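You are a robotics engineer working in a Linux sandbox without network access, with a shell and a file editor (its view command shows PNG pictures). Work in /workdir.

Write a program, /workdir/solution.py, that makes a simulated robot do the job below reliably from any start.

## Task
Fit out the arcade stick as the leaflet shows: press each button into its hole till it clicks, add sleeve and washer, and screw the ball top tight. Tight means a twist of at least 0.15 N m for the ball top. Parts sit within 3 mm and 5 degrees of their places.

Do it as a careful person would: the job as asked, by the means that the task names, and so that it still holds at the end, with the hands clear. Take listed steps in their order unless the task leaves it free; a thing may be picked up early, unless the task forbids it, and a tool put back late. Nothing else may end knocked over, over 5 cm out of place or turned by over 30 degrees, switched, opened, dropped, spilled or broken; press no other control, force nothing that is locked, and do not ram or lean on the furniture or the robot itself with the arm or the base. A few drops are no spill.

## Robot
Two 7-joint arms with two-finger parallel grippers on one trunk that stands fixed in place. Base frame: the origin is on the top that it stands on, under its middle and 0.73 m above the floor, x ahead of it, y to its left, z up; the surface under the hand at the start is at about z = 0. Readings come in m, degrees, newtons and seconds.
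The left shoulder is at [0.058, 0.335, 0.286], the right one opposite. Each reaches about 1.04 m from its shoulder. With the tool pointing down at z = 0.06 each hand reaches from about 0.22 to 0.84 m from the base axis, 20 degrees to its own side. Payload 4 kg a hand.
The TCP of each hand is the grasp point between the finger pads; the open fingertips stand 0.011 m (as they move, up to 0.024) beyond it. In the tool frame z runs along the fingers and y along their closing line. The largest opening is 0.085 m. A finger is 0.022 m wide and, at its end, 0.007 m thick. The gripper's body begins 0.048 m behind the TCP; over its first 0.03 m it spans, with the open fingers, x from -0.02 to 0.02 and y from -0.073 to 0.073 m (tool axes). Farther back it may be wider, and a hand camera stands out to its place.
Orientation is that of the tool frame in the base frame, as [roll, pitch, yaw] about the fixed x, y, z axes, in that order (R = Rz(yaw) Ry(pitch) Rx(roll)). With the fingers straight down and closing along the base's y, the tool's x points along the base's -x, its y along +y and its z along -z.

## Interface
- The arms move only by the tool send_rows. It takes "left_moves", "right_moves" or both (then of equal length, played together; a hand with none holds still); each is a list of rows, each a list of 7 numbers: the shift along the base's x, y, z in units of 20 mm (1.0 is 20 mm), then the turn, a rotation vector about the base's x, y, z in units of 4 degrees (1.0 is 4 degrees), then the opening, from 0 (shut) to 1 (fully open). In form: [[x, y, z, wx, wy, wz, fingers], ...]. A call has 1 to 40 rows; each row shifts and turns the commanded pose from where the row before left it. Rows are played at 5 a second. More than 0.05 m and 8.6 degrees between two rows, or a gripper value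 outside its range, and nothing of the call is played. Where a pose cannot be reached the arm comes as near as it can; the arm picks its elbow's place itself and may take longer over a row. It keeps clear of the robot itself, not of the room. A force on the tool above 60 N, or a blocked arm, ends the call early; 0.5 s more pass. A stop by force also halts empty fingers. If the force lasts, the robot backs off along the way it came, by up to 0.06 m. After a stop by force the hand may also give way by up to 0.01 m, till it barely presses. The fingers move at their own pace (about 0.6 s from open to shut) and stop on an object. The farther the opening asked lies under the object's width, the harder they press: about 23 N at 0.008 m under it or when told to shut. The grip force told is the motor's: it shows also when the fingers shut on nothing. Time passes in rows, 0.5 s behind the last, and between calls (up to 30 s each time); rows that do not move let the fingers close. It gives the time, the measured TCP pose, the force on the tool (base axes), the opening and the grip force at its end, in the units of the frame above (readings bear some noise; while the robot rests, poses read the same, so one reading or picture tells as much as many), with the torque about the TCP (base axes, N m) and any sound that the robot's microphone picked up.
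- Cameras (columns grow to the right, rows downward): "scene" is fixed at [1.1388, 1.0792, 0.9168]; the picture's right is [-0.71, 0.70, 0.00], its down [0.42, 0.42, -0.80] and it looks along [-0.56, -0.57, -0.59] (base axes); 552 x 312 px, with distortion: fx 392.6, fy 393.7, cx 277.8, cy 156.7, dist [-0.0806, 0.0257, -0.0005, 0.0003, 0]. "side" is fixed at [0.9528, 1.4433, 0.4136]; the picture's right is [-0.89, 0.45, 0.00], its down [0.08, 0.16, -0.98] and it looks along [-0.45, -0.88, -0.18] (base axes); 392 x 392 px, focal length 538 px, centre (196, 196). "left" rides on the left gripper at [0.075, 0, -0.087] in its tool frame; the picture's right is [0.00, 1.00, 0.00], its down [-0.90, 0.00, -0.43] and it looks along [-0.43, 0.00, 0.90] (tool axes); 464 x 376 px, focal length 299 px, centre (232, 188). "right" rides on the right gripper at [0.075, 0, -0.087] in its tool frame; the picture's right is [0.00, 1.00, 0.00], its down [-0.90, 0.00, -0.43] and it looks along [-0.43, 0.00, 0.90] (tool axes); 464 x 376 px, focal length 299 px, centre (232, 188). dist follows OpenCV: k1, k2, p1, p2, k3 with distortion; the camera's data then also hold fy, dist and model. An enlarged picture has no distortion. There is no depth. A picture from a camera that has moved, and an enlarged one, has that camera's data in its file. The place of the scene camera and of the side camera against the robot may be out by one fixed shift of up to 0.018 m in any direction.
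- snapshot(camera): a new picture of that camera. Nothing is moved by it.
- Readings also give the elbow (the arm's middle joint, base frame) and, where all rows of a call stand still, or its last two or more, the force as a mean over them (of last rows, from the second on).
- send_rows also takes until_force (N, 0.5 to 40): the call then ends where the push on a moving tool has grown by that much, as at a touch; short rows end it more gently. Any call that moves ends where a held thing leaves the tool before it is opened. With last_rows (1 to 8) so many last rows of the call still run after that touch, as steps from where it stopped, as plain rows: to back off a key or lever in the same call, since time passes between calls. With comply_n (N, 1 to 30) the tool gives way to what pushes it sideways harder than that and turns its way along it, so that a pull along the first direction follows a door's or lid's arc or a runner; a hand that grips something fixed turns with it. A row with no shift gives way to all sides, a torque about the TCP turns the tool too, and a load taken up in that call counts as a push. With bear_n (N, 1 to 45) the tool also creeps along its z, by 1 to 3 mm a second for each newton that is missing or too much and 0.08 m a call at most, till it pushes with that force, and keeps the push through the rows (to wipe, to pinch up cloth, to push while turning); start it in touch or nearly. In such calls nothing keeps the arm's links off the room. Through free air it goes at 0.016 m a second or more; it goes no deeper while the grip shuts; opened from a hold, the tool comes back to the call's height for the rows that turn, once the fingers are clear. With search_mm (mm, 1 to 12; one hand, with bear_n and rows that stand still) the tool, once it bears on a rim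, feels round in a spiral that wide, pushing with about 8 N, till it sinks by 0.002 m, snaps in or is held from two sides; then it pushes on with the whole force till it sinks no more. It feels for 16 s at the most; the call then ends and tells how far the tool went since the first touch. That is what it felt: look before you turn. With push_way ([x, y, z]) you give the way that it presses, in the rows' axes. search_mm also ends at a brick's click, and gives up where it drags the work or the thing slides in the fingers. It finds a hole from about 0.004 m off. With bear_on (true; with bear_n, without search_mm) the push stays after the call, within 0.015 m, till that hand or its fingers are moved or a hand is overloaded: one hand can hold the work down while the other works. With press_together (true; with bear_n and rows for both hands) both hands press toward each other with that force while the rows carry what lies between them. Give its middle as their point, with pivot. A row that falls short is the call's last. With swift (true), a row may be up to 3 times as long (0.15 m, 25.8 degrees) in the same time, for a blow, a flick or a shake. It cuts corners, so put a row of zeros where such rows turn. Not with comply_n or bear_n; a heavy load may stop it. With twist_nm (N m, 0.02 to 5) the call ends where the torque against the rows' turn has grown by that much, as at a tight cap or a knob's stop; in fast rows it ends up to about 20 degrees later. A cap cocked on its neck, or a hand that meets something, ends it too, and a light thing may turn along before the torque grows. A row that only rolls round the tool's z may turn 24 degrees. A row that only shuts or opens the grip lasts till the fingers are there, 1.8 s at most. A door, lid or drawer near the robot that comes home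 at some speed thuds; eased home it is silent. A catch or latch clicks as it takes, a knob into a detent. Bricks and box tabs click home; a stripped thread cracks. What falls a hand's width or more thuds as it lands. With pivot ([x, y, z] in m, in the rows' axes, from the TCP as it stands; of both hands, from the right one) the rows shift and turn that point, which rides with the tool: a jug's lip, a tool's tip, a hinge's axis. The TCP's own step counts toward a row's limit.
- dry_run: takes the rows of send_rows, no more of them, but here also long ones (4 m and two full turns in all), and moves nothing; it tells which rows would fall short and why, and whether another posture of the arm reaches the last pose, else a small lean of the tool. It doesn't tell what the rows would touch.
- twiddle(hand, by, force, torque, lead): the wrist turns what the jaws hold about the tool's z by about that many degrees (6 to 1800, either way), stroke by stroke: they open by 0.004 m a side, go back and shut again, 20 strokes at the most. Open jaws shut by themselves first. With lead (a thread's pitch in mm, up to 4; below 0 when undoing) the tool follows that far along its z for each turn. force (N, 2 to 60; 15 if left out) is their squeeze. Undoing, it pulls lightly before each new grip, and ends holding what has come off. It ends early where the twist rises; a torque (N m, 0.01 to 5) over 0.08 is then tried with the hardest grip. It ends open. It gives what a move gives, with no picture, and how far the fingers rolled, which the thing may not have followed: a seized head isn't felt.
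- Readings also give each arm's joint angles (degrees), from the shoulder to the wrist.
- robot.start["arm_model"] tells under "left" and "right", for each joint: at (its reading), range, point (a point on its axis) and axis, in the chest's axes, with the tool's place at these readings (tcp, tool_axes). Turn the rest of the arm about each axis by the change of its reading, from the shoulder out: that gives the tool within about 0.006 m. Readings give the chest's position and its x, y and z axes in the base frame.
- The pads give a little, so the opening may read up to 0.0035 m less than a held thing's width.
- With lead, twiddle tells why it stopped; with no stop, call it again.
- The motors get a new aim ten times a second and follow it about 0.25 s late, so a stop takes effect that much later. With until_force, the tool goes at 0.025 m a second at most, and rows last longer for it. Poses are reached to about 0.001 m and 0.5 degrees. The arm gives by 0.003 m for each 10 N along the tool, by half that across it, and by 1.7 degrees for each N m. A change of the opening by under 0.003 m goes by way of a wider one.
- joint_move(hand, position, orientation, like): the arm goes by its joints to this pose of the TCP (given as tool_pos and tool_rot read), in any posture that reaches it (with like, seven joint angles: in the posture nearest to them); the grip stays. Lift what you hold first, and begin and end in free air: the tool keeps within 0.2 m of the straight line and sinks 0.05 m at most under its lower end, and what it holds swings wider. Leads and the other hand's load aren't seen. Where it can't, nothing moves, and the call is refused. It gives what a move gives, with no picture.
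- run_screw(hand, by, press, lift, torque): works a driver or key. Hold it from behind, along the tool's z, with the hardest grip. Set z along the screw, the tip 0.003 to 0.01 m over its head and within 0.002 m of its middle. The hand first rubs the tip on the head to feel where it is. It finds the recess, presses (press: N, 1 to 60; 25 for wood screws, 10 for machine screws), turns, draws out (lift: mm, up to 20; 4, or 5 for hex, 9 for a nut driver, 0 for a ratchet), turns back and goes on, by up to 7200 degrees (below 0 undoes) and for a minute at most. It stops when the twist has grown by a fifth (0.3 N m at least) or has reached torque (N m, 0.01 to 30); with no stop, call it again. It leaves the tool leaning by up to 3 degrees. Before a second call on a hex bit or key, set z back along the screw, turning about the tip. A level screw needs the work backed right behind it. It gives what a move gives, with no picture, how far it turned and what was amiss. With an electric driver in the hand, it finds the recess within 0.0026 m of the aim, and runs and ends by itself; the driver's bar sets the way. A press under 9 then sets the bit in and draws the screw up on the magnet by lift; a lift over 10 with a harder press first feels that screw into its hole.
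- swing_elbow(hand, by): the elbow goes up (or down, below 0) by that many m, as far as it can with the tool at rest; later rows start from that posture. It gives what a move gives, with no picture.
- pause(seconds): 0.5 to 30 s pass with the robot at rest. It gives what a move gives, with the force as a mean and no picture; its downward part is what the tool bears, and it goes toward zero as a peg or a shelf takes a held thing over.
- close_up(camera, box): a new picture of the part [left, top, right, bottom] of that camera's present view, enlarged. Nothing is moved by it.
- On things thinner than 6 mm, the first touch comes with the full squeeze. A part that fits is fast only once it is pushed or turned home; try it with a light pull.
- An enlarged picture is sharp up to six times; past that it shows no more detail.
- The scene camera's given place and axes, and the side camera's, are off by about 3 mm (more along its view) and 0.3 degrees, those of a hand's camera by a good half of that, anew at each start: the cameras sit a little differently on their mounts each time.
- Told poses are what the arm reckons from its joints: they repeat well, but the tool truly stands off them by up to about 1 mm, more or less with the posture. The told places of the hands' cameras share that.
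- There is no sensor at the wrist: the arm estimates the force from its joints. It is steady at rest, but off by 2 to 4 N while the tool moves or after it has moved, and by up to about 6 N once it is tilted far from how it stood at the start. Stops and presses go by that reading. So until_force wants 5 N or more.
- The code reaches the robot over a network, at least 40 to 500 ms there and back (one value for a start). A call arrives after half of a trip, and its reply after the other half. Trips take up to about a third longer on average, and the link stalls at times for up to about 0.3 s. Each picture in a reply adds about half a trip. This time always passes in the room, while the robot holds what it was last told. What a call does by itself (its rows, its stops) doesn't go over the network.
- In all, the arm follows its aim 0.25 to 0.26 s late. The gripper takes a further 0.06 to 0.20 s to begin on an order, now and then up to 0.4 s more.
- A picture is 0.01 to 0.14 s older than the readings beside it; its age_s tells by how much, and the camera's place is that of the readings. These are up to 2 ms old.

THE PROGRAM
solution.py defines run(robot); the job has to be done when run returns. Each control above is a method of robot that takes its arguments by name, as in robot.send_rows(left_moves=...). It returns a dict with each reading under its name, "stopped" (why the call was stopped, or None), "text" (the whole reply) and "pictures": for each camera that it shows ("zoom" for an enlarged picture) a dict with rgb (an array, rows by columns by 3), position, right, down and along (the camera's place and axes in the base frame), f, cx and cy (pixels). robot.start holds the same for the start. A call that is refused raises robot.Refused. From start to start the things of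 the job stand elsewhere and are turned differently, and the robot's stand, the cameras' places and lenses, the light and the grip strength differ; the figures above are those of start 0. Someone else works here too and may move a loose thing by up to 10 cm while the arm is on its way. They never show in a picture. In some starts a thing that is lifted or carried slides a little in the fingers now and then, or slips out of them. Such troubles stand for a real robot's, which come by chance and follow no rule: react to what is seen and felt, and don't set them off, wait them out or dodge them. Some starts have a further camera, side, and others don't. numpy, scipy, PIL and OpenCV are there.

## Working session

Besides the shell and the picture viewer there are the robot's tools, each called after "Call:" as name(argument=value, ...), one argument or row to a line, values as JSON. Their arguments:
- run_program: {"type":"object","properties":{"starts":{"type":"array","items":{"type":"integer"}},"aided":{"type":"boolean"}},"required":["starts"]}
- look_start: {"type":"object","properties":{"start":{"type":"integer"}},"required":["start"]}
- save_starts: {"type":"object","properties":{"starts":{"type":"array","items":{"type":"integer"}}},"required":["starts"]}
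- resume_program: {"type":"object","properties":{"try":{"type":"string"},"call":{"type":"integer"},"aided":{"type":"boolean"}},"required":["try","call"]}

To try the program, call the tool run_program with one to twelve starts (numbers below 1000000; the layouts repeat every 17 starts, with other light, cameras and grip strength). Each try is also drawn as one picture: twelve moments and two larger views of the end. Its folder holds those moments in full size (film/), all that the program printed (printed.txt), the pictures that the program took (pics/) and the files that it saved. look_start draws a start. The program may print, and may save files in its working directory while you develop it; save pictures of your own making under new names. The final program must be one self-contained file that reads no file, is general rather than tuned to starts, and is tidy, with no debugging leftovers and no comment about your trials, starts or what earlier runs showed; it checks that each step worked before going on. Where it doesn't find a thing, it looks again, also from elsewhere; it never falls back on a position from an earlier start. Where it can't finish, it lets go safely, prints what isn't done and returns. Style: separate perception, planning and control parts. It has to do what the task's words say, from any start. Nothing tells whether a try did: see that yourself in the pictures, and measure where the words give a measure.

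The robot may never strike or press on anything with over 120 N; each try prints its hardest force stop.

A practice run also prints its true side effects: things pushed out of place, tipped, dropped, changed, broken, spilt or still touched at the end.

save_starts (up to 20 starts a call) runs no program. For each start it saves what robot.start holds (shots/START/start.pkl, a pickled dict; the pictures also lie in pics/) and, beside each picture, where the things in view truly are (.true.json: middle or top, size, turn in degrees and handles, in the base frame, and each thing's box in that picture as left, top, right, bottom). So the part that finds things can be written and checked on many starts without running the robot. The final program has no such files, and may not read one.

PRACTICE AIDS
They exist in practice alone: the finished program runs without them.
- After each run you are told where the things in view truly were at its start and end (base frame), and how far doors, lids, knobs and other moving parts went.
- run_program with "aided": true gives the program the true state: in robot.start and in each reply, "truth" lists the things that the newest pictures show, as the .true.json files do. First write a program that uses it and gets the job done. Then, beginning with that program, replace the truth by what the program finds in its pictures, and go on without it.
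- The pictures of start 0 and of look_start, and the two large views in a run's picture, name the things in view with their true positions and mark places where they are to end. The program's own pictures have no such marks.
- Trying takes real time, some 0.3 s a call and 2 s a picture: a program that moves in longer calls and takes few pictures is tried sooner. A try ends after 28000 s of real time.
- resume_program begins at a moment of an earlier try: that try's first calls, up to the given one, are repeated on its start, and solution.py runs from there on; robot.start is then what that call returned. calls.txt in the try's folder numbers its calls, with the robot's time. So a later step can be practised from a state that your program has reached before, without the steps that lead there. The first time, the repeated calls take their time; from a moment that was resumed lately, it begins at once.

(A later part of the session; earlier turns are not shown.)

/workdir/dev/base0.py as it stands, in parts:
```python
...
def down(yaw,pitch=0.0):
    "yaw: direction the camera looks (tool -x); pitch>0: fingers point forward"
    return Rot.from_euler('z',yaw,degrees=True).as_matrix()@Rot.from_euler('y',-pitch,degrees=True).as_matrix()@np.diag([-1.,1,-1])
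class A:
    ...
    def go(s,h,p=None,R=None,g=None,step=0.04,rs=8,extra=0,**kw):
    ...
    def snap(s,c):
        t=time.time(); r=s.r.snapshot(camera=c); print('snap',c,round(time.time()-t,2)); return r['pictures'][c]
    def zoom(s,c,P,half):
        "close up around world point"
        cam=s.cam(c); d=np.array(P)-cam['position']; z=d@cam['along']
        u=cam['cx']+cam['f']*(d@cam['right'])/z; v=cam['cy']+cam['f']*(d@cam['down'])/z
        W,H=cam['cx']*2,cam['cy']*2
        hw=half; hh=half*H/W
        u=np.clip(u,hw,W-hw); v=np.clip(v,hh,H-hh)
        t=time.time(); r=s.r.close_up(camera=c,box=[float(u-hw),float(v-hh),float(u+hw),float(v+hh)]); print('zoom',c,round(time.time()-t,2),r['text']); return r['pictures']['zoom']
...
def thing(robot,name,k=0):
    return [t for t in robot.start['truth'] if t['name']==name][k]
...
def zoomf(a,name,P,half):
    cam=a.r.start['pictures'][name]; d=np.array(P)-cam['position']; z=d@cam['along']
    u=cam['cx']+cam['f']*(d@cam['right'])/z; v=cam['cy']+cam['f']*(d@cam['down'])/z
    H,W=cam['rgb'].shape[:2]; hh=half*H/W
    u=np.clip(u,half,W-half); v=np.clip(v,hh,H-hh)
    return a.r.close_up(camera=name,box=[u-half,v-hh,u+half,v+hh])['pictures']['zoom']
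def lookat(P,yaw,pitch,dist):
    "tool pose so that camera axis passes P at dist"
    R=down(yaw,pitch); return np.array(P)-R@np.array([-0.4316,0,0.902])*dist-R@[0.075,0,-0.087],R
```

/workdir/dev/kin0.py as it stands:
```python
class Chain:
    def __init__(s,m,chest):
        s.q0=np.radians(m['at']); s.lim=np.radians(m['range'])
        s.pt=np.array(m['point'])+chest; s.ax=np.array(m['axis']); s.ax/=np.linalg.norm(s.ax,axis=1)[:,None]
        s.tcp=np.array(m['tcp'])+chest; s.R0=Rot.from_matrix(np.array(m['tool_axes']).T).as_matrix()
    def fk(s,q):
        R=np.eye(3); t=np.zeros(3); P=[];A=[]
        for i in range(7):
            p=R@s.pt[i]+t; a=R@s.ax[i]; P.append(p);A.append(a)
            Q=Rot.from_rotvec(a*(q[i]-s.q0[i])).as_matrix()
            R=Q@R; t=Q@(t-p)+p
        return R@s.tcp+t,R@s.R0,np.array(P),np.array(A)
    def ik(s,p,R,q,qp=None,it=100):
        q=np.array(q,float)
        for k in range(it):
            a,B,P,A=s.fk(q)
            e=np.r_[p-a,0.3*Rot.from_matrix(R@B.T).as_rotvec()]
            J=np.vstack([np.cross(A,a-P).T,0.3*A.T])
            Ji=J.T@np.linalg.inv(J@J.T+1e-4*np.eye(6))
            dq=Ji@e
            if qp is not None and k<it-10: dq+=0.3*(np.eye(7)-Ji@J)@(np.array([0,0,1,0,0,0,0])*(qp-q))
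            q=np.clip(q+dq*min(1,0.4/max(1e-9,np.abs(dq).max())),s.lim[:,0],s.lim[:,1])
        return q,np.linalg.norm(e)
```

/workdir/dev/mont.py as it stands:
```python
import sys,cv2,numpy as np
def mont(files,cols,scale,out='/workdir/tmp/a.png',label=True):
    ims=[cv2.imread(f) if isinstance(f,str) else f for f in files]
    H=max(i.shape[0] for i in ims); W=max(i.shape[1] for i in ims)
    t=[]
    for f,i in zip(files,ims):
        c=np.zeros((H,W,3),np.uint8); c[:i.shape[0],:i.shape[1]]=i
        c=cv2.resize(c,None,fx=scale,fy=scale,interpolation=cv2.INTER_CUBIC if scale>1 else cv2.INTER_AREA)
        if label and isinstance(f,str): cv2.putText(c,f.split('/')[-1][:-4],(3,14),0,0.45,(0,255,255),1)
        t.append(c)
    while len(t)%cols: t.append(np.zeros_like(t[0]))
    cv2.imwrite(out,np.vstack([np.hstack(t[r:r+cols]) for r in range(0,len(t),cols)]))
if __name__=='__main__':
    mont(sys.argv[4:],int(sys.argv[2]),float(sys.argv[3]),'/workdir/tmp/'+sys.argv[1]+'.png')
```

Call:
run_program(
  starts=[7],
)

```text
start 7: the program crashed; ended at 0 s after 0 calls; force stops 0; side effects: none; picture: runs/004_start7/film.png
truly, at the start (base frame, m): arcade stick case middle [0.561, 0.286, 0.05], turned -145.0 degrees; shaft sleeve middle [0.414, 0.031, 0.022], turned 44.0 degrees; dust washer middle [0.422, 0.076, 0.016], turned -135.0 degrees; small start button middle [0.332, 0.095, 0.022], turned 161.0 degrees; red push button middle [0.209, 0.062, 0.022], turned 73.0 degrees; yellow push button middle [0.293, 0.163, 0.022], turned -141.0 degrees; green push button middle [0.325, 0.303, 0.022], turned 16.0 degrees; blue push button middle [0.195, 0.287, 0.016], turned -82.0 degrees; white push button middle [0.142, 0.111, 0.022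], turned 114.0 degrees; blue push button middle [0.302, -0.033, 0.022], turned 46.0 degrees; red push button middle [0.223, 0.145, 0.022], turned 98.0 degrees; yellow push button middle [0.366, -0.063, 0.022], turned 38.0 degrees; ball top middle [0.163, 0.211, 0.016], turned 57.0 degrees; orange t-shirt middle [0.155, -0.179, 0.032], its own corners (two of the hem, then the upper outer ends) [[0.102, -0.238, 0.001], [0.147, -0.181, 0.001], [0.259, -0.213, 0.001], [0.062, -0.163, 0.001]], the middle of its top edge [0.23, -0.135, 0.005], 20% lying open; project mat middle [0.449, 0.216, 0.008], turned -135.0 degrees; arcade stick leaflet middle [0.644, 0.015, 0.133], turned -135.0 degrees
truly, at the end (base frame, m): arcade stick case middle [0.561, 0.286, 0.05], turned -145.0 degrees; shaft sleeve middle [0.414, 0.031, 0.022], turned 44.0 degrees; dust washer middle [0.422, 0.076, 0.016], turned -135.0 degrees; small start button middle [0.332, 0.095, 0.022], turned 161.0 degrees; red push button middle [0.209, 0.062, 0.022], turned 73.0 degrees; yellow push button middle [0.293, 0.163, 0.022], turned -141.0 degrees; green push button middle [0.325, 0.303, 0.022], turned 16.0 degrees; blue push button middle [0.195, 0.287, 0.016], turned -82.0 degrees; white push button middle [0.142, 0.111, 0.022], turned 114.0 degrees; blue push button middle [0.302, -0.033, 0.022], turned 46.0 degrees; red push button middle [0.223, 0.145, 0.022], turned 98.0 degrees; yellow push button middle [0.366, -0.063, 0.022], turned 38.0 degrees; ball top middle [0.163, 0.211, 0.016], turned 57.0 degrees; orange t-shirt middle [0.155, -0.179, 0.032], its own corners (two of the hem, then the upper outer ends) [[0.102, -0.238, 0.001], [0.147, -0.181, 0.001], [0.259, -0.213, 0.001], [0.062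, -0.163, 0.001]], the middle of its top edge [0.23, -0.135, 0.005], 20% lying open; project mat middle [0.449, 0.216, 0.008], turned -135.0 degrees; arcade stick leaflet middle [0.644, 0.015, 0.133], turned -135.0 degrees
Traceback (most recent call last):
  File "solution.py", line 92, in run
    c=np.array(thing(robot,'arcade stick case')['centre']); c[2]=0.056
               ~~~~~^^^^^^^^^^^^^^^^^^^^^^^^^^^
  File "solution.py", line 42, in thing
    return [t for t in robot.start['truth'] if t['name']==name][k]
                       ~~~~~~~~~~~^^^^^^^^^
KeyError: 'truth'
```

Call:
run_program(
  starts=[7],
  aided=true,
)

```text
start 7: the program ran to its end; ended at 109 s after 55 calls; force stops 0; side effects: none; picture: runs/005_start7/film.png
truly, at the start (base frame, m): arcade stick case middle [0.561, 0.286, 0.05], turned -145.0 degrees; shaft sleeve middle [0.414, 0.031, 0.022], turned 44.0 degrees; dust washer middle [0.422, 0.076, 0.016], turned -135.0 degrees; small start button middle [0.332, 0.095, 0.022], turned 161.0 degrees; red push button middle [0.209, 0.062, 0.022], turned 73.0 degrees; yellow push button middle [0.293, 0.163, 0.022], turned -141.0 degrees; green push button middle [0.325, 0.303, 0.022], turned 16.0 degrees; blue push button middle [0.195, 0.287, 0.016], turned -82.0 degrees; white push button middle [0.142, 0.111, 0.022], turned 114.0 degrees; blue push button middle [0.302, -0.033, 0.022], turned 46.0 degrees; red push button middle [0.223, 0.145, 0.022], turned 98.0 degrees; yellow push button middle [0.366, -0.063, 0.022], turned 38.0 degrees; ball top middle [0.163, 0.211, 0.016], turned 57.0 degrees; orange t-shirt middle [0.155, -0.179, 0.032], its own corners (two of the hem, then the upper outer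 ends) [[0.102, -0.238, 0.001], [0.147, -0.181, 0.001], [0.259, -0.213, 0.001], [0.062, -0.163, 0.001]], the middle of its top edge [0.23, -0.135, 0.005], 20% lying open; project mat middle [0.449, 0.216, 0.008], turned -135.0 degrees; arcade stick leaflet middle [0.644, 0.015, 0.133], turned -135.0 degrees
truly, at the end (base frame, m): arcade stick case middle [0.561, 0.286, 0.05], turned -145.0 degrees; shaft sleeve middle [0.414, 0.031, 0.022], turned 44.0 degrees; dust washer middle [0.422, 0.076, 0.016], turned -135.0 degrees; small start button middle [0.332, 0.095, 0.022], turned 161.0 degrees; red push button middle [0.209, 0.062, 0.022], turned 73.0 degrees; yellow push button middle [0.293, 0.163, 0.022], turned -141.0 degrees; green push button middle [0.325, 0.303, 0.022], turned 16.0 degrees; blue push button middle [0.195, 0.287, 0.016], turned -82.0 degrees; white push button middle [0.142, 0.111, 0.022], turned 114.0 degrees; blue push button middle [0.302, -0.033, 0.022], turned 46.0 degrees; red push button middle [0.223, 0.145, 0.022], turned 98.0 degrees; yellow push button middle [0.366, -0.063, 0.022], turned 38.0 degrees; ball top middle [0.163, 0.211, 0.016], turned 57.0 degrees; project mat middle [0.449, 0.216, 0.008], turned -135.0 degrees; orange t-shirt middle [0.155, -0.179, 0.032], its own corners (two of the hem, then the upper outer ends) [[0.102, -0.238, 0.001], [0.147, -0.181, 0.001], [0.259, -0.213, 0.001], [0.062, -0.163, 0.001]], the middle of its top edge [0.23, -0.135, 0.005], 20% lying open
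5.6] e=0.0000 wall=2.16 | t 89.5 pos [0.3999, 0.6006, 0.3003] [-179.8, 0.1, -116.8] F [-0.6, 0.7, -0.5] T [-0.24, -0.07, -0.19] gap 0.0848 0.1 q [-37.8, 17.8, 1.4, 86.4, -0.6, 75.7, 156.1] stop None [] |  | .0]]
go [ 0.33 -0.1   0.3 ] n=5 wall=3.00 | t 91.4 pos [0.3294, -0.0998, 0.2995] [-179.9, 0.1, -179.9] F [0.3, -0.6, -0.2] T [0.04, -0.01, -0.03] gap 0.0853 0.0 q [-87.9, -51.5, -65.8, 98.6, -47.0, 102.9, -159.7] stop None [] |  | 
refused [0.163      0.168418   0.19989562] [ -66.7  -81.9  -56.5  103.9  -94.5  117.  -103. ] 0.0009361938336767128 it found no way there; nothing moved
go [0.163  0.1684 0.0999] n=12 wall=4.15 | t 95.5 pos [0.1624, 0.1683, 0.1011] [-180.0, 19.9, -90.2] F [0.0, -1.1, -0.2] T [0.22, 0.03, 0.04] gap 0.0853 0.0 q [-70.4, -43.7, -122.7, 110.9, -71.6, 45.6, -102.1] stop None [] |  | 
snap right 1.71
zoom right 1.04 5.15 times; it has an f, cx and cy of its own
go [0.163  0.1684 0.1999] n=3 wall=1.85 | t 97.8 pos [0.1639, 0.1683, 0.2004] [-180.0, 19.8, -89.8] F [1.1, -0.5, -0.6] T [-0.01, 0.21, 0.06] gap 0.0853 0.0 q [-64.2, -35.8, -112.7, 103.5, -55.6, 55.4, -116.7] stop None [] |  | 
refused [0.19561971 0.18362882 0.19989562] [-79.4 -71.4 -75.3  86.1 -88.9 117.  -55.9] 0.004530413930169527 it found no way there; nothing moved
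go [0.1956 0.1836 0.0999] n=7 wall=2.06 | t 100.2 pos [0.1958, 0.1837, 0.0984] [179.7, 20.0, -40.2] F [0.6, -0.8, 1.0] T [-0.07, 0.11, 0.19] gap 0.0853 0.0 q [-92.4, -47.3, -135.5, 93.0, -59.1, 64.9, -59.9] stop None [] |  | 
snap right 1.08
zoom right 0.93 5.15 times; it has an f, cx and cy of its own
go [0.1956 0.1836 0.1999] n=3 wall=2.07 | t 102.5 pos [0.1945, 0.184, 0.2004] [-180.0, 20.1, -40.2] F [-0.1, 0.0, 0.3] T [-0.17, -0.02, -0.03] gap 0.0853 0.0 q [-89.8, -39.2, -130.7, 86.5, -51.2, 74.6, -69.6] stop None [] |  | 
refused [0.13038029 0.18362882 0.19989562] [ -60.2  -91.9  -43.5   96.7  -92.5  117.  -166.3] 0.0016575840839639232 it found no way there; nothing moved
go [0.1304 0.1836 0.0999] n=13 wall=4.56 | t 107.6 pos [0.1413, 0.1845, 0.1159] [179.9, 20.1, -124.6] F [0.3, -0.6, 1.0] T [-0.02, -0.02, 0.12] gap 0.0853 0.1 q [-64.1, -39.9, -131.6, 106.3, -42.1, 31.4, -170.5] stop None [] |  | 
snap right 1.56
zoom right 1.08 5.15 times; it has an f, cx and cy of its own
go [0.1304 0.1836 0.1999] n=3 wall=1.14 | t 109.3 pos [0.1393, 0.1844, 0.1292] [-179.8, 20.0, -126.8] F [-1.1, 0.6, -0.1] T [-0.14, -0.07, -0.12] gap 0.0853 0.0 q [-61.1, -40.1, -127.8, 104.8, -40.4, 34.7, -175.0] stop None [] |  |
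```

```bash
cd /workdir; d=$(ls -d runs/* | tail -1); echo $d; cut -c1-420 $d/printed.txt | grep -v '^snap\|^zoom'; ls $d/pics/*.png | xargs -n1 basename | tr '\n' ' '
```

```text
runs/005_start7
jm [0.5857 0.3033 0.2451] like [ -4.6  50.4   0.   45.  -13.2 106.6 148.3] e=0.0000 wall=14.07 | t 15.7 pos [0.5856, 0.3034, 0.2453] [-180.0, -25.4, -144.7] F [0.2, 0.8, -0.4] T [-0.12, 0.1, 0.06] gap 0.0853 0.1 q [-5.3, 50.2, -1.8, 45.3, -12.0, 106.1, 147.5] stop None [] |  | 
jm [0.5521 0.2987 0.2074] like [ -7.5  24.1   0.   99.1 -23.4  49.7  76.6] e=0.0000 wall=4.57 | t 20.9 pos [0.552, 0.2985, 0.2076] [-180.0, -20.0, -55.1] F [0.1, -0.7, 0.0] T [0.05, -0.12, -0.12] gap 0.0853 0.0 q [-8.2, 24.1, -1.1, 99.0, -22.8, 49.7, 76.1] stop None [] |  | 
jm [0.57   0.2923 0.2077] like [  8.2  27.3   0.   90.6   8.3  55.1 -47.6] e=0.0000 wall=6.73 | t 28.8 pos [0.5701, 0.2919, 0.2077] [-179.9, -9.9, 34.9] F [0.7, -0.7, 0.5] T [-0.03, -0.03, -0.23] gap 0.0853 0.1 q [9.0, 27.4, 1.1, 90.4, 7.6, 55.2, -46.9] stop None [] |  | 
jm [0.5195 0.257  0.1785] like [ 13.9  24.5  -0.  101.7  10.2  47.7 124.6] e=0.0000 wall=9.77 | t 39.2 pos [0.5196, 0.2566, 0.1784] [-179.9, 9.9, -144.7] F [0.3, -1.4, -0.5] T [0.26, 0.11, 0.08] gap 0.0853 0.2 q [14.2, 24.5, 0.5, 101.6, 9.7, 47.7, 124.9] stop None [] |  | 
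jm [0.561  0.2249 0.1737] like [20.2 37.5  0.  80.4 15.2 68.1 63.4] e=0.0000 wall=4.41 | t 44.0 pos [0.5611, 0.2247, 0.1738] [-179.8, 15.2, -90.1] F [0.1, -0.6, 0.8] T [0.16, 0.2, -0.17] gap 0.0853 0.1 q [20.1, 37.4, -0.3, 80.5, 15.6, 68.0, 63.1] stop None [] |  | 
jm [0.42 0.45 0.2 ] like [ -18.6   16.7    0.   108.1   -0.    55.2 -134.4] e=0.0000 wall=10.24 | t 55.9 pos [0.4195, 0.4499, 0.2] [179.8, -0.1, 152.9] F [1.2, -1.7, 1.3] T [0.17, 0.33, 0.04] gap 0.0853 0.1 q [-15.9, 16.6, 3.2, 108.2, -0.9, 55.2, -133.3] stop None [] |  | 
go [0.4195 0.4499 0.2   ] n=5 wall=2.08 | t 58.7 pos [0.4196, 0.4499, 0.2001] [179.8, -0.1, 152.8] F [1.3, -2.0, 0.9] T [0.25, 0.33, 0.01] gap 0.0344 0.0 q [-15.9, 16.6, 3.2, 108.2, -0.9, 55.2, -133.3] stop None [] |  | 
jm [0.42 0.45 0.2 ] like [-18.6  16.7  -0.  108.1  -0.   55.2 135.6] e=0.0000 wall=14.35 | t 73.5 pos [0.4195, 0.4498, 0.1995] [-179.9, 0.1, -116.8] F [0.7, 0.0, 0.6] T [0.22, 0.14, -0.31] gap 0.0344 0.1 q [-21.0, 16.7, -3.0, 108.2, 1.0, 54.9, 134.4] stop None [] |  | 
go [0.4195 0.4498 0.1995] n=5 wall=2.24 | t 75.6 pos [0.4195, 0.4497, 0.1995] [-179.9, 0.1, -116.8] F [0.7, -0.1, 0.2] T [0.26, 0.13, -0.37] gap 0.0344 0.0 q [-21.0, 16.7, -3.0, 108.2, 1.0, 54.9, 134.4] stop None [] |  | 
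go [0.4195 0.4497 0.1995] n=5 wall=2.86 | t 78.4 pos [0.4195, 0.4498, 0.1995] [-179.9, 0.1, -116.8] F [1.2, 0.4, 0.0] T [0.13, 0.18, -0.32] gap 0.0 31.3 q [-21.0, 16.7, -3.0, 108.2, 1.0, 54.9, 134.4] stop None [] |  | 
go [0.4195 0.4498 0.1995] n=5 wall=2.17 | t 81.0 pos [0.4195, 0.4497, 0.1995] [-179.9, 0.1, -116.8] F [1.1, 0.5, 0.5] T [0.09, 0.17, -0.31] gap 0.0128 0.1 q [-21.0, 16.7, -3.0, 108.2, 1.0, 54.9, 134.4] stop None [] |  | 
go [0.4195 0.4497 0.1995] n=5 wall=2.43 | t 83.8 pos [0.4195, 0.4498, 0.1995] [-179.9, 0.1, -116.8] F [0.4, 0.3, 0.6] T [0.0, 0.11, -0.27] gap 0.0467 0.1 q [-21.0, 16.7, -3.0, 108.2, 1.0, 54.9, 134.4] stop None [] |  | 
go [0.4195 0.4498 0.1995] n=5 wall=2.51 | t 86.8 pos [0.4195, 0.4498, 0.1995] [-179.9, 0.1, -116.8] F [0.3, 0.1, 0.6] T [0.07, 0.08, -0.3] gap 0.0848 0.1 q [-21.0, 16.7, -3.0, 108.2, 1.0, 54.9, 134.4] stop None [] |  | 
jm [0.4 0.6 0.3] like [-38.6  17.9   0.   86.3  -0.   75.9 155.6] e=0.0000 wall=2.16 | t 89.5 pos [0.3999, 0.6006, 0.3003] [-179.8, 0.1, -116.8] F [-0.6, 0.7, -0.5] T [-0.24, -0.07, -0.19] gap 0.0848 0.1 q [-37.8, 17.8, 1.4, 86.4, -0.6, 75.7, 156.1] stop None [] |  | .0]]
go [ 0.33 -0.1   0.3 ] n=5 wall=3.00 | t 91.4 pos [0.3294, -0.0998, 0.2995] [-179.9, 0.1, -179.9] F [0.3, -0.6, -0.2] T [0.04, -0.01, -0.03] gap 0.0853 0.0 q [-87.9, -51.5, -65.8, 98.6, -47.0, 102.9, -159.7] stop None [] |  | 
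refused [0.163      0.168418   0.19989562] [ -66.7  -81.9  -56.5  103.9  -94.5  117.  -103. ] 0.0009361938336767128 it found no way there; nothing moved
go [0.163  0.1684 0.0999] n=12 wall=4.15 | t 95.5 pos [0.1624, 0.1683, 0.1011] [-180.0, 19.9, -90.2] F [0.0, -1.1, -0.2] T [0.22, 0.03, 0.04] gap 0.0853 0.0 q [-70.4, -43.7, -122.7, 110.9, -71.6, 45.6, -102.1] stop None [] |  | 
go [0.163  0.1684 0.1999] n=3 wall=1.85 | t 97.8 pos [0.1639, 0.1683, 0.2004] [-180.0, 19.8, -89.8] F [1.1, -0.5, -0.6] T [-0.01, 0.21, 0.06] gap 0.0853 0.0 q [-64.2, -35.8, -112.7, 103.5, -55.6, 55.4, -116.7] stop None [] |  | 
refused [0.19561971 0.18362882 0.19989562] [-79.4 -71.4 -75.3  86.1 -88.9 117.  -55.9] 0.004530413930169527 it found no way there; nothing moved
go [0.1956 0.1836 0.0999] n=7 wall=2.06 | t 100.2 pos [0.1958, 0.1837, 0.0984] [179.7, 20.0, -40.2] F [0.6, -0.8, 1.0] T [-0.07, 0.11, 0.19] gap 0.0853 0.0 q [-92.4, -47.3, -135.5, 93.0, -59.1, 64.9, -59.9] stop None [] |  | 
go [0.1956 0.1836 0.1999] n=3 wall=2.07 | t 102.5 pos [0.1945, 0.184, 0.2004] [-180.0, 20.1, -40.2] F [-0.1, 0.0, 0.3] T [-0.17, -0.02, -0.03] gap 0.0853 0.0 q [-89.8, -39.2, -130.7, 86.5, -51.2, 74.6, -69.6] stop None [] |  | 
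refused [0.13038029 0.18362882 0.19989562] [ -60.2  -91.9  -43.5   96.7  -92.5  117.  -166.3] 0.0016575840839639232 it found no way there; nothing moved
go [0.1304 0.1836 0.0999] n=13 wall=4.56 | t 107.6 pos [0.1413, 0.1845, 0.1159] [179.9, 20.1, -124.6] F [0.3, -0.6, 1.0] T [-0.02, -0.02, 0.12] gap 0.0853 0.1 q [-64.1, -39.9, -131.6, 106.3, -42.1, 31.4, -170.5] stop None [] |  | 
go [0.1304 0.1836 0.1999] n=3 wall=1.14 | t 109.3 pos [0.1393, 0.1844, 0.1292] [-179.8, 20.0, -126.8] F [-1.1, 0.6, -0.1] T [-0.14, -0.07, -0.12] gap 0.0853 0.0 q [-61.1, -40.1, -127.8, 104.8, -40.4, 34.7, -175.0] stop None [] |  | 
000_left.png 000_right.png 000_scene.png 000_side.png 003_left.png 004_zoom.png 007_left.png 008_zoom.png 011_left.png 012_zoom.png 015_left.png 016_zoom.png 018_left.png 020_zoom.png 021_zoom.png 024_zoom.png 025_zoom.png 027_zoom.png 030_zoom.png 032_zoom.png 033_left.png 035_zoom.png 037_left.png 039_zoom.png 040_left.png 043_zoom.png 044_left.png 046_zoom.png 047_left.png 054_right.png 055_zoom.png 059_right.png 060_zoom.png 066_right.png 067_zoom.png 
```

```bash
cd /workdir; p=runs/005_start7/pics; python3 dev/mont.py a 4 1.0 $p/02[4-7]_zoom.png $p/03[0-9]_zoom.png $p/04[0-9]_zoom.png; python3 dev/mont.py b 3 1.0 $p/020_zoom.png $p/021_zoom.png $p/037_left.png $p/05[4-9]*.png $p/06*.png
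```

```text
(no output)
```

View /workdir/tmp/a.png

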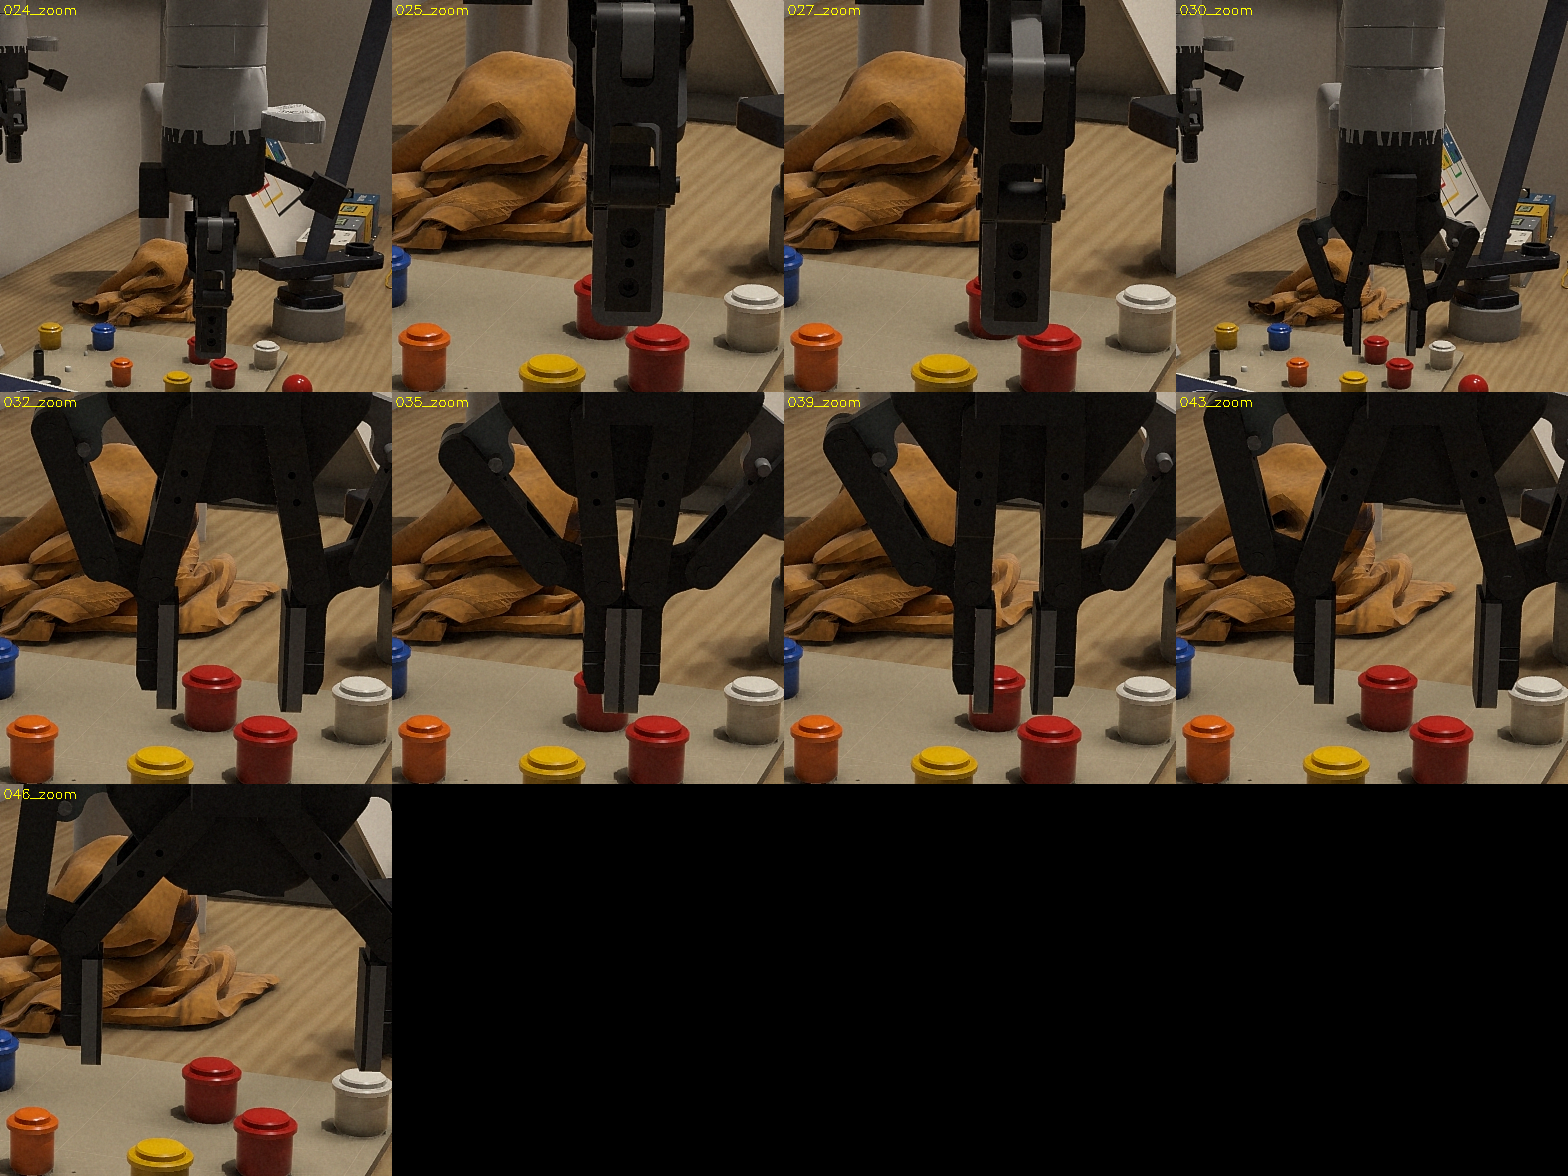

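View /workdir/tmp/b.png

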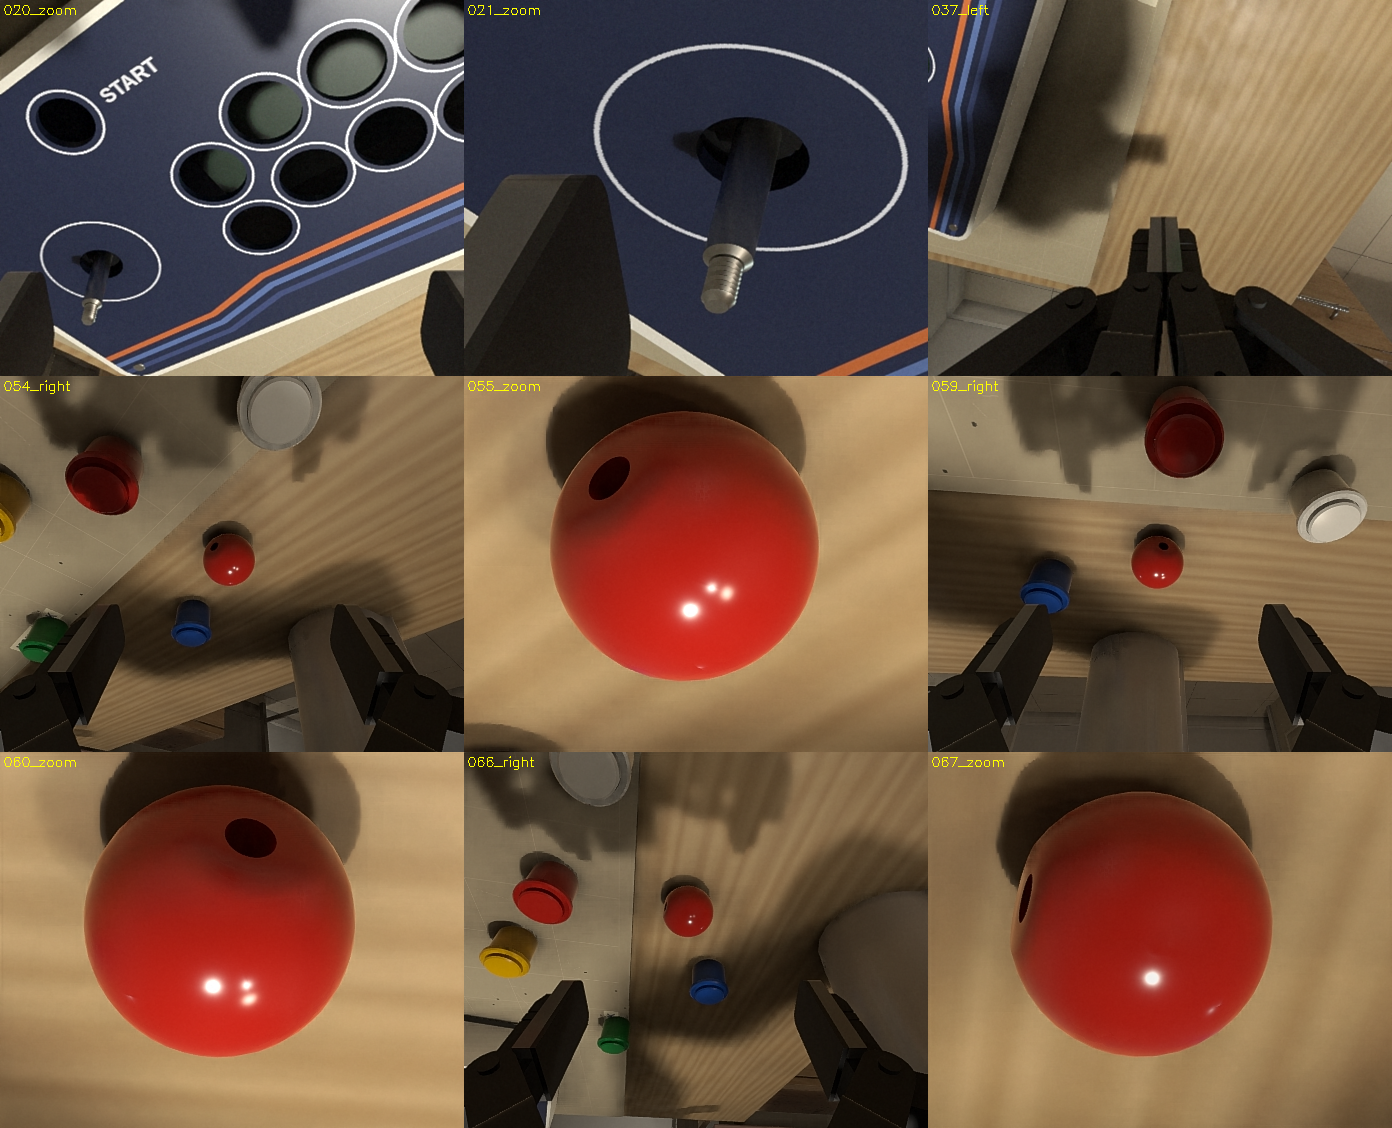

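```bash
cd /workdir; cat > dev/util.py <<'EOF'
import json,cv2,numpy as np,glob
from scipy.spatial.transform import Rotation as Rot
from scipy import ndimage as ndi
from scipy.optimize import least_squares
np.set_printoptions(precision=4,suppress=True,linewidth=160)
def load(f):
    f=f.replace('.png','')
    d=json.load(open(f+'.json')); d={k:(np.array(v) if isinstance(v,list) else v) for k,v in d.items()}
    d['rgb']=cv2.imread(f+'.png')[:,:,::-1].copy(); return d
def proj(c,P,cal=None):
    M=np.array([c['right'],c['down'],c['along']]); X=(np.asarray(P)-c['position'])@M.T
    if cal is not None: X=Rot.from_rotvec(cal[3:6]).apply(X.reshape(-1,3)-cal[:3]).reshape(X.shape)
    return np.stack([c['cx']+c['f']*X[...,0]/X[...,2],c['cy']+c['f']*X[...,1]/X[...,2]],-1)
def ray(c,u,v):
    return c['along']+c['right']*(u-c['cx'])/c['f']+c['down']*(v-c['cy'])/c['f']
def tri(obs):
    A=np.zeros((3,3));b=np.zeros(3)
    for c,u,v in obs:
        d=ray(c,u,v); d/=np.linalg.norm(d); M=np.eye(3)-np.outer(d,d); A+=M;b+=M@c['position']
    return np.linalg.solve(A,b)
EOF
cat > tmp/m1.py <<'EOF'
import sys; sys.path.insert(0,'dev')
from util import *
p='runs/005_start7/pics/'
c0=np.array([0.561,0.286,0.056]); R=Rot.from_euler('z',-145,degrees=True).as_matrix()
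X,Y=np.meshgrid(np.arange(-160,160,0.5)/1000,np.arange(110,-110,-0.5)/1000)
out=[]
for n in ['003_left','007_left','011_left','015_left']:
    c=load(p+n); P=c0+np.stack([X,Y,0*X],-1)@R.T
    uv=proj(c,P).astype(np.float32)-0.5
    out.append(cv2.remap(c['rgb'],uv[...,0],uv[...,1],cv2.INTER_LINEAR)[:,:,::-1])
cv2.imwrite('tmp/a.png',np.vstack([np.hstack(out[:2]),np.hstack(out[2:])]))
EOF
python3 tmp/m1.py
```

```text
(no output)
```

View /workdir/tmp/a.png

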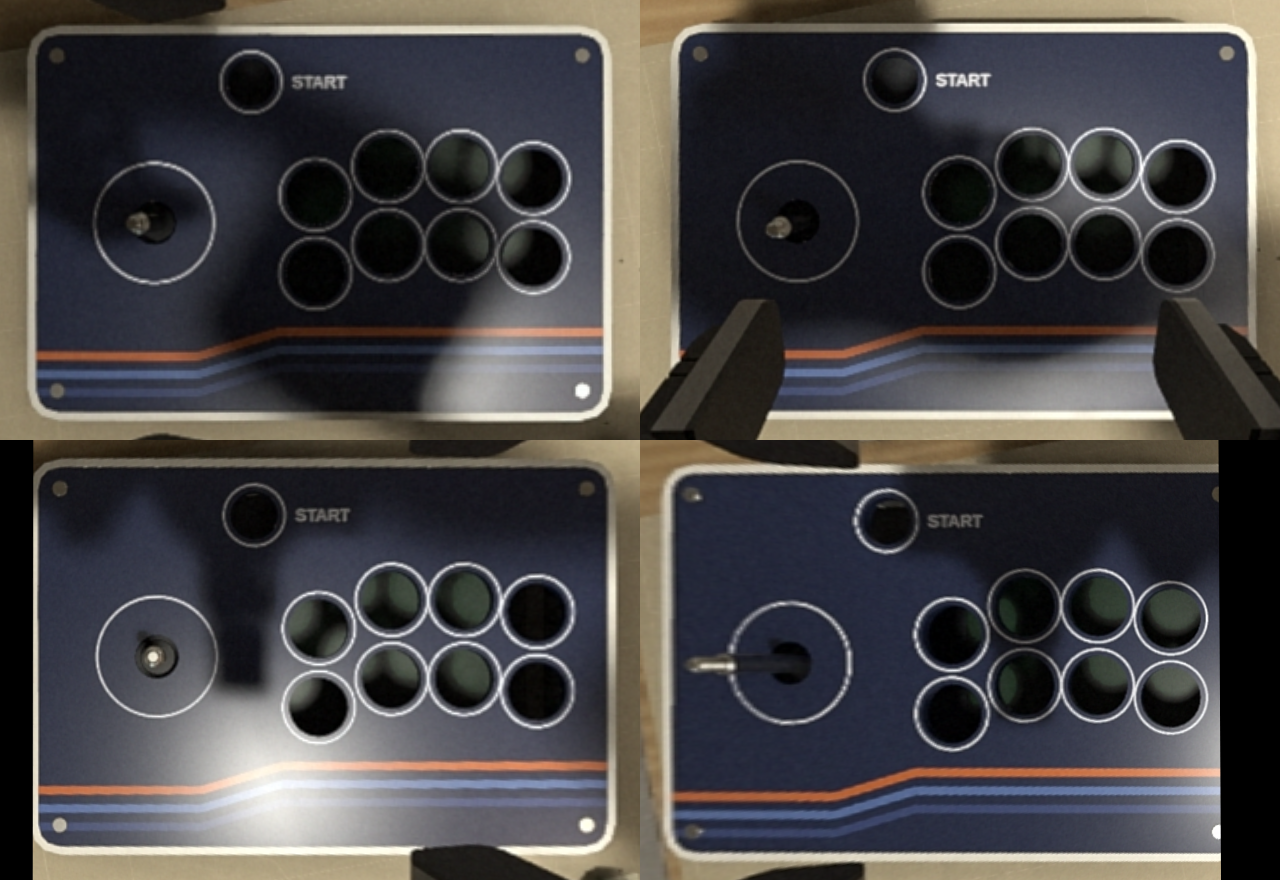

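```bash
cd /workdir; cat > tmp/m2.py <<'EOF'
import sys; sys.path.insert(0,'dev')
from util import *
p='runs/005_start7/pics/'
px=[(155,222,60),(251,82,31),(315,194,36),(388,166,36),(461,166,36),(533,178,36),(315,273,36),(388,245,36),(461,245,36),(533,257,36)]
rings=np.array([((u-320)/2000,(220-v)/2000,r/2000) for u,v,r in px])
scr=np.array([((u-320)/2000,(220-v)/2000) for u,v in [(57,55),(582,55),(57,390),(582,390)]])
cams=[load(p+n) for n in ['003_left','004_zoom','007_left','008_zoom','011_left','012_zoom','015_left','016_zoom','018_left','020_zoom']]
pose=np.array([0.561,0.286,0.054,0,0,np.radians(-145)]); cal=np.zeros(6)
def world(pose,xy): return pose[:3]+Rot.from_euler('xyz',pose[3:]).apply(np.c_[xy,np.zeros(len(xy))])
def back(c,cal,pose,uv):
    M=np.array([c['right'],c['down'],c['along']])
    d=np.c_[(uv[:,0]-c['cx'])/c['f'],(uv[:,1]-c['cy'])/c['f'],np.ones(len(uv))]
    d=Rot.from_rotvec(cal[3:6]).inv().apply(d)@M; o=c['position']+cal[:3]@M
    R=Rot.from_euler('xyz',pose[3:]).as_matrix(); d=d@R; o=(o-pose[:3])@R
    return (o-d*(o[2]/d[:,2:]))[:,:2]
th=np.linspace(0,2*np.pi,48,endpoint=False)
for it,w in enumerate([0.004,0.003,0.002,0.0012,0.001]):
    obs=[]
    s=np.linspace(-w,w,41)
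    for c in cams:
        g=c['rgb'].astype(np.float32).min(2); g=ndi.gaussian_filter(g,0.7); U=[];K=[]
        for k,(x,y,r) in enumerate(rings):
            xy=np.stack([x+(r+s)*np.cos(th)[:,None],y+(r+s)*np.sin(th)[:,None]],-1)
            uv=proj(c,world(pose,xy.reshape(-1,2)),cal).reshape(48,41,2)
            v=ndi.map_coordinates(g,[uv[...,1]-0.5,uv[...,0]-0.5],order=3,cval=0)
            i=v.argmax(1)
            for a in range(48):
                o=np.delete(rings,k,0)
                if (np.abs(np.hypot(*(o[:,:2]-xy[a,20]).T)-o[:,2])).min()<0.003: continue
                if 0<i[a]<40 and v[a,i[a]]>1.2*max(v[a,0],v[a,-1]) and v[a,i[a]]>50 and v[a].min()>0: U.append(uv[a,i[a]]);K.append(k)
        obs.append((np.array(U),np.array(K)))
    def res(x):
        pose,cal,rg=x[:6],x[6:12],x[12:].reshape(-1,3)
        out=[]
        for c,(U,K) in zip(cams,obs):
            xy=back(c,cal,pose,U); out.append((np.hypot(*(xy-rg[K,:2]).T)-rg[K,2])*1000)
        out.append([(rg[0,0]+0.082)*1e5,(rg[0,1])*1e5,(rg[3,1]-rg[4,1]+rg[7,1]-rg[8,1])*1e5])
        return np.concatenate(out)
    r=least_squares(res,np.r_[pose,cal,rings.ravel()],loss='soft_l1',f_scale=0.2,x_scale=0.001)
    pose,cal,rings=r.x[:6],r.x[6:12],r.x[12:].reshape(-1,3)
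    print(len(r.fun),np.median(np.abs(r.fun)),pose[:3],np.degrees(pose[3:]),cal[:3]*1000,np.degrees(cal[3:]))
print(rings*1000)
for c,(U,K) in zip(cams,obs):
    def res1(x):
        xy=back(c,cal,pose,U)+x[:2]; return (np.hypot(*(xy-rings[K,:2]).T)-rings[K,2])*1000
    r=least_squares(res1,np.zeros(2),loss='soft_l1',f_scale=0.2,x_scale=0.001); print(len(U),r.x*1000,np.median(np.abs(r.fun)))
np.savez('tmp/cal7.npz',pose=pose,cal=cal,rings=rings)
EOF
python3 tmp/m2.py
```

```text
3319 0.07661798328459368 [0.561  0.2856 0.0587] [   0.3086   -0.0713 -144.8561] [-1.5856 -0.181   0.7204] [-0.0355 -0.0137  0.0984]
3791 0.06269783670842521 [0.5612 0.2858 0.0587] [   0.1581   -0.1092 -145.0921] [-1.4873 -0.4503 -0.1319] [ 0.0086  0.0159 -0.12  ]
3965 0.09122681851417118 [0.5613 0.2858 0.0587] [   0.1553   -0.1088 -145.0775] [-1.4973 -0.4603 -0.1647] [ 0.0106  0.0136 -0.1067]
3941 0.06294104547942964 [0.5612 0.2858 0.0587] [   0.1823   -0.0963 -145.0045] [-1.5289 -0.4168 -0.0734] [ 0.0024  0.0065 -0.033 ]
3853 0.05741130373572781 [0.5612 0.2858 0.0587] [   0.2145   -0.09   -144.9695] [-1.551  -0.3295 -0.1215] [-0.0149  0.0022  0.0102]
[[-82.      -0.      29.5859]
 [-33.8356  69.8367  15.0618]
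 [ -1.9418  13.9813  17.7634]
 [ 34.0532  27.9687  17.756 ]
 [ 70.0394  27.9624  17.7432]
 [105.9955  21.9791  17.7449]
 [ -1.9431 -24.9907  17.7651]
 [ 34.0563 -10.9963  17.7622]
 [ 70.0438 -10.9899  17.7502]
 [106.0176 -16.9772  17.7494]]
416 [ 0.0356 -0.0092] 0.051545253887425035
372 [0.0195 0.005 ] 0.028313035734819914
431 [0.0414 0.0323] 0.03972051145295988
393 [ 0.0501 -0.048 ] 0.03080789553119162
397 [ 0.0044 -0.0503] 0.0379755010075436
357 [-0.0076 -0.0727] 0.027427729772620812
388 [-0.1949 -0.0386] 0.03428162615580835
335 [-0.2222  0.0066] 0.03168951845991183
390 [0.109  0.0676] 0.03799045679004666
371 [0.0774 0.129 ] 0.033174716316333036
```

```bash
cd /workdir; cat >> dev/base0.py <<'EOF'
def extra(L):
    std=('t:','left_','right_','chest')
    return ' / '.join(l for l in L['text'].split('\n') if not l.startswith(std))
def show(s,h,m=''):
    L=s.last
    print(m,'| t',L['t'],L[h+'_tool_pos'],L[h+'_tool_rot'],'F',L[h+'_ft_force'],'T',L[h+'_wrist_torque'],'gap',L[h+'_finger_gap'],L[h+'_gripper_force'],'q',[round(x) for x in L[h+'_joint angles']],'stop',L['stopped'],'|',extra(L))
A.show=show
def tr(L,name,k=0):
    t=[t for t in L['truth'] if t['name']==name]
    return [(x['centre'],x['yaw'],x['tilt']) for x in t]
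def tip(gap): return 0.011+(np.sqrt(57.15**2-(gap*500-4.9)**2)-43.5)/1000
EOF
cat > dev/e3.py <<'EOF'
CASE=np.array([0.5612,0.2858,0.0587]); CR=Rot.from_euler('z',-145,degrees=True)
def hole(x,y): return CASE+CR.apply([x/1000,y/1000,0])
def run(robot):
    a=A(robot); h='left'
    a.go('right',[0.25,-0.25,0.3],down(0))
    R=down(-40)
    a.go(h,[0.40,0.20,0.15],R,g=0)
    a.go(h,[0.40,0.20,0.04],R,extra=2)
    a.go(h,[0.40,0.20,0.02],R,step=0.001,until_force=5)
    a.last=robot.pause(seconds=0.5); a.show(h)
    a.go(h,[0.40,0.20,0.12],R,g=0.6)
    for nm,k,hx,hy,w in [('small start button',0,-34,70,0.027),('yellow push button',0,34,28,0.033)]:
        B=np.array(thing(robot,nm,k)['centre'])
        p,Rl=lookat(B,-40,15,0.16); a.go(h,p,Rl,g=0.7,extra=1); a.zoom(h,B,50)
        a.go(h,B+[0,0,0.08],R,g=(w+0.016)/0.085,extra=1); a.zoom(h,B,50)
        zt=B[2]-0.016+0.022
        a.go(h,[B[0],B[1],zt+tip(w)],R,step=0.01,extra=1)
        a.go(h,g=0,extra=3)
        a.go(h,[B[0],B[1],0.14],R,extra=1)
        a.snap(h); a.zoom(h,a.pose(h)[0]+[0,0,-0.03],60)
        print(tr(robot.snapshot(camera='side'),nm))
        H=hole(hx,hy)
        a.go(h,H+[0,0,0.08],R,extra=1)
        a.go(h,H+[0,0,0.022+tip(w)+0.004],R,step=0.01,extra=1)
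        a.snap(h); zoomf(a,'side',H,32)
        for z in [-0.002,-0.006,-0.010,-0.014,-0.017]:
            a.go(h,H+[0,0,0.022+tip(w)+z],R,step=0.001,until_force=8)
            if a.last['stopped']: break
        a.go(h,g=(w+0.006)/0.085,extra=3)
        zoomf(a,'side',H,32)
        a.go(h,H+[0,0,0.06],R,step=0.02)
        a.go(h,g=0,extra=3); a.snap(h)
        print(tr(robot.snapshot(camera='side'),nm))
        a.go(h,H+[0,0,0.045],R,step=0.02)
        a.go(h,H+[0,0,0.025],R,step=0.001,until_force=5)
        for i in range(12):
            p=a.pose(h)[0]
            a.go(h,[H[0],H[1],p[2]-0.002],R,step=0.001,extra=2)
            if abs(a.last[h+'_ft_force'][2])>38: break
        a.go(h,H+[0,0,0.08],R,step=0.02,g=0)
        print(tr(robot.snapshot(camera='side'),nm))
        zoomf(a,'side',H,32)
        a.go(h,[0.45,0.2,0.15],R,g=0.7)
EOF
cat dev/base0.py dev/kin0.py dev/e3.py > solution.py
```

```text
(no output)
```

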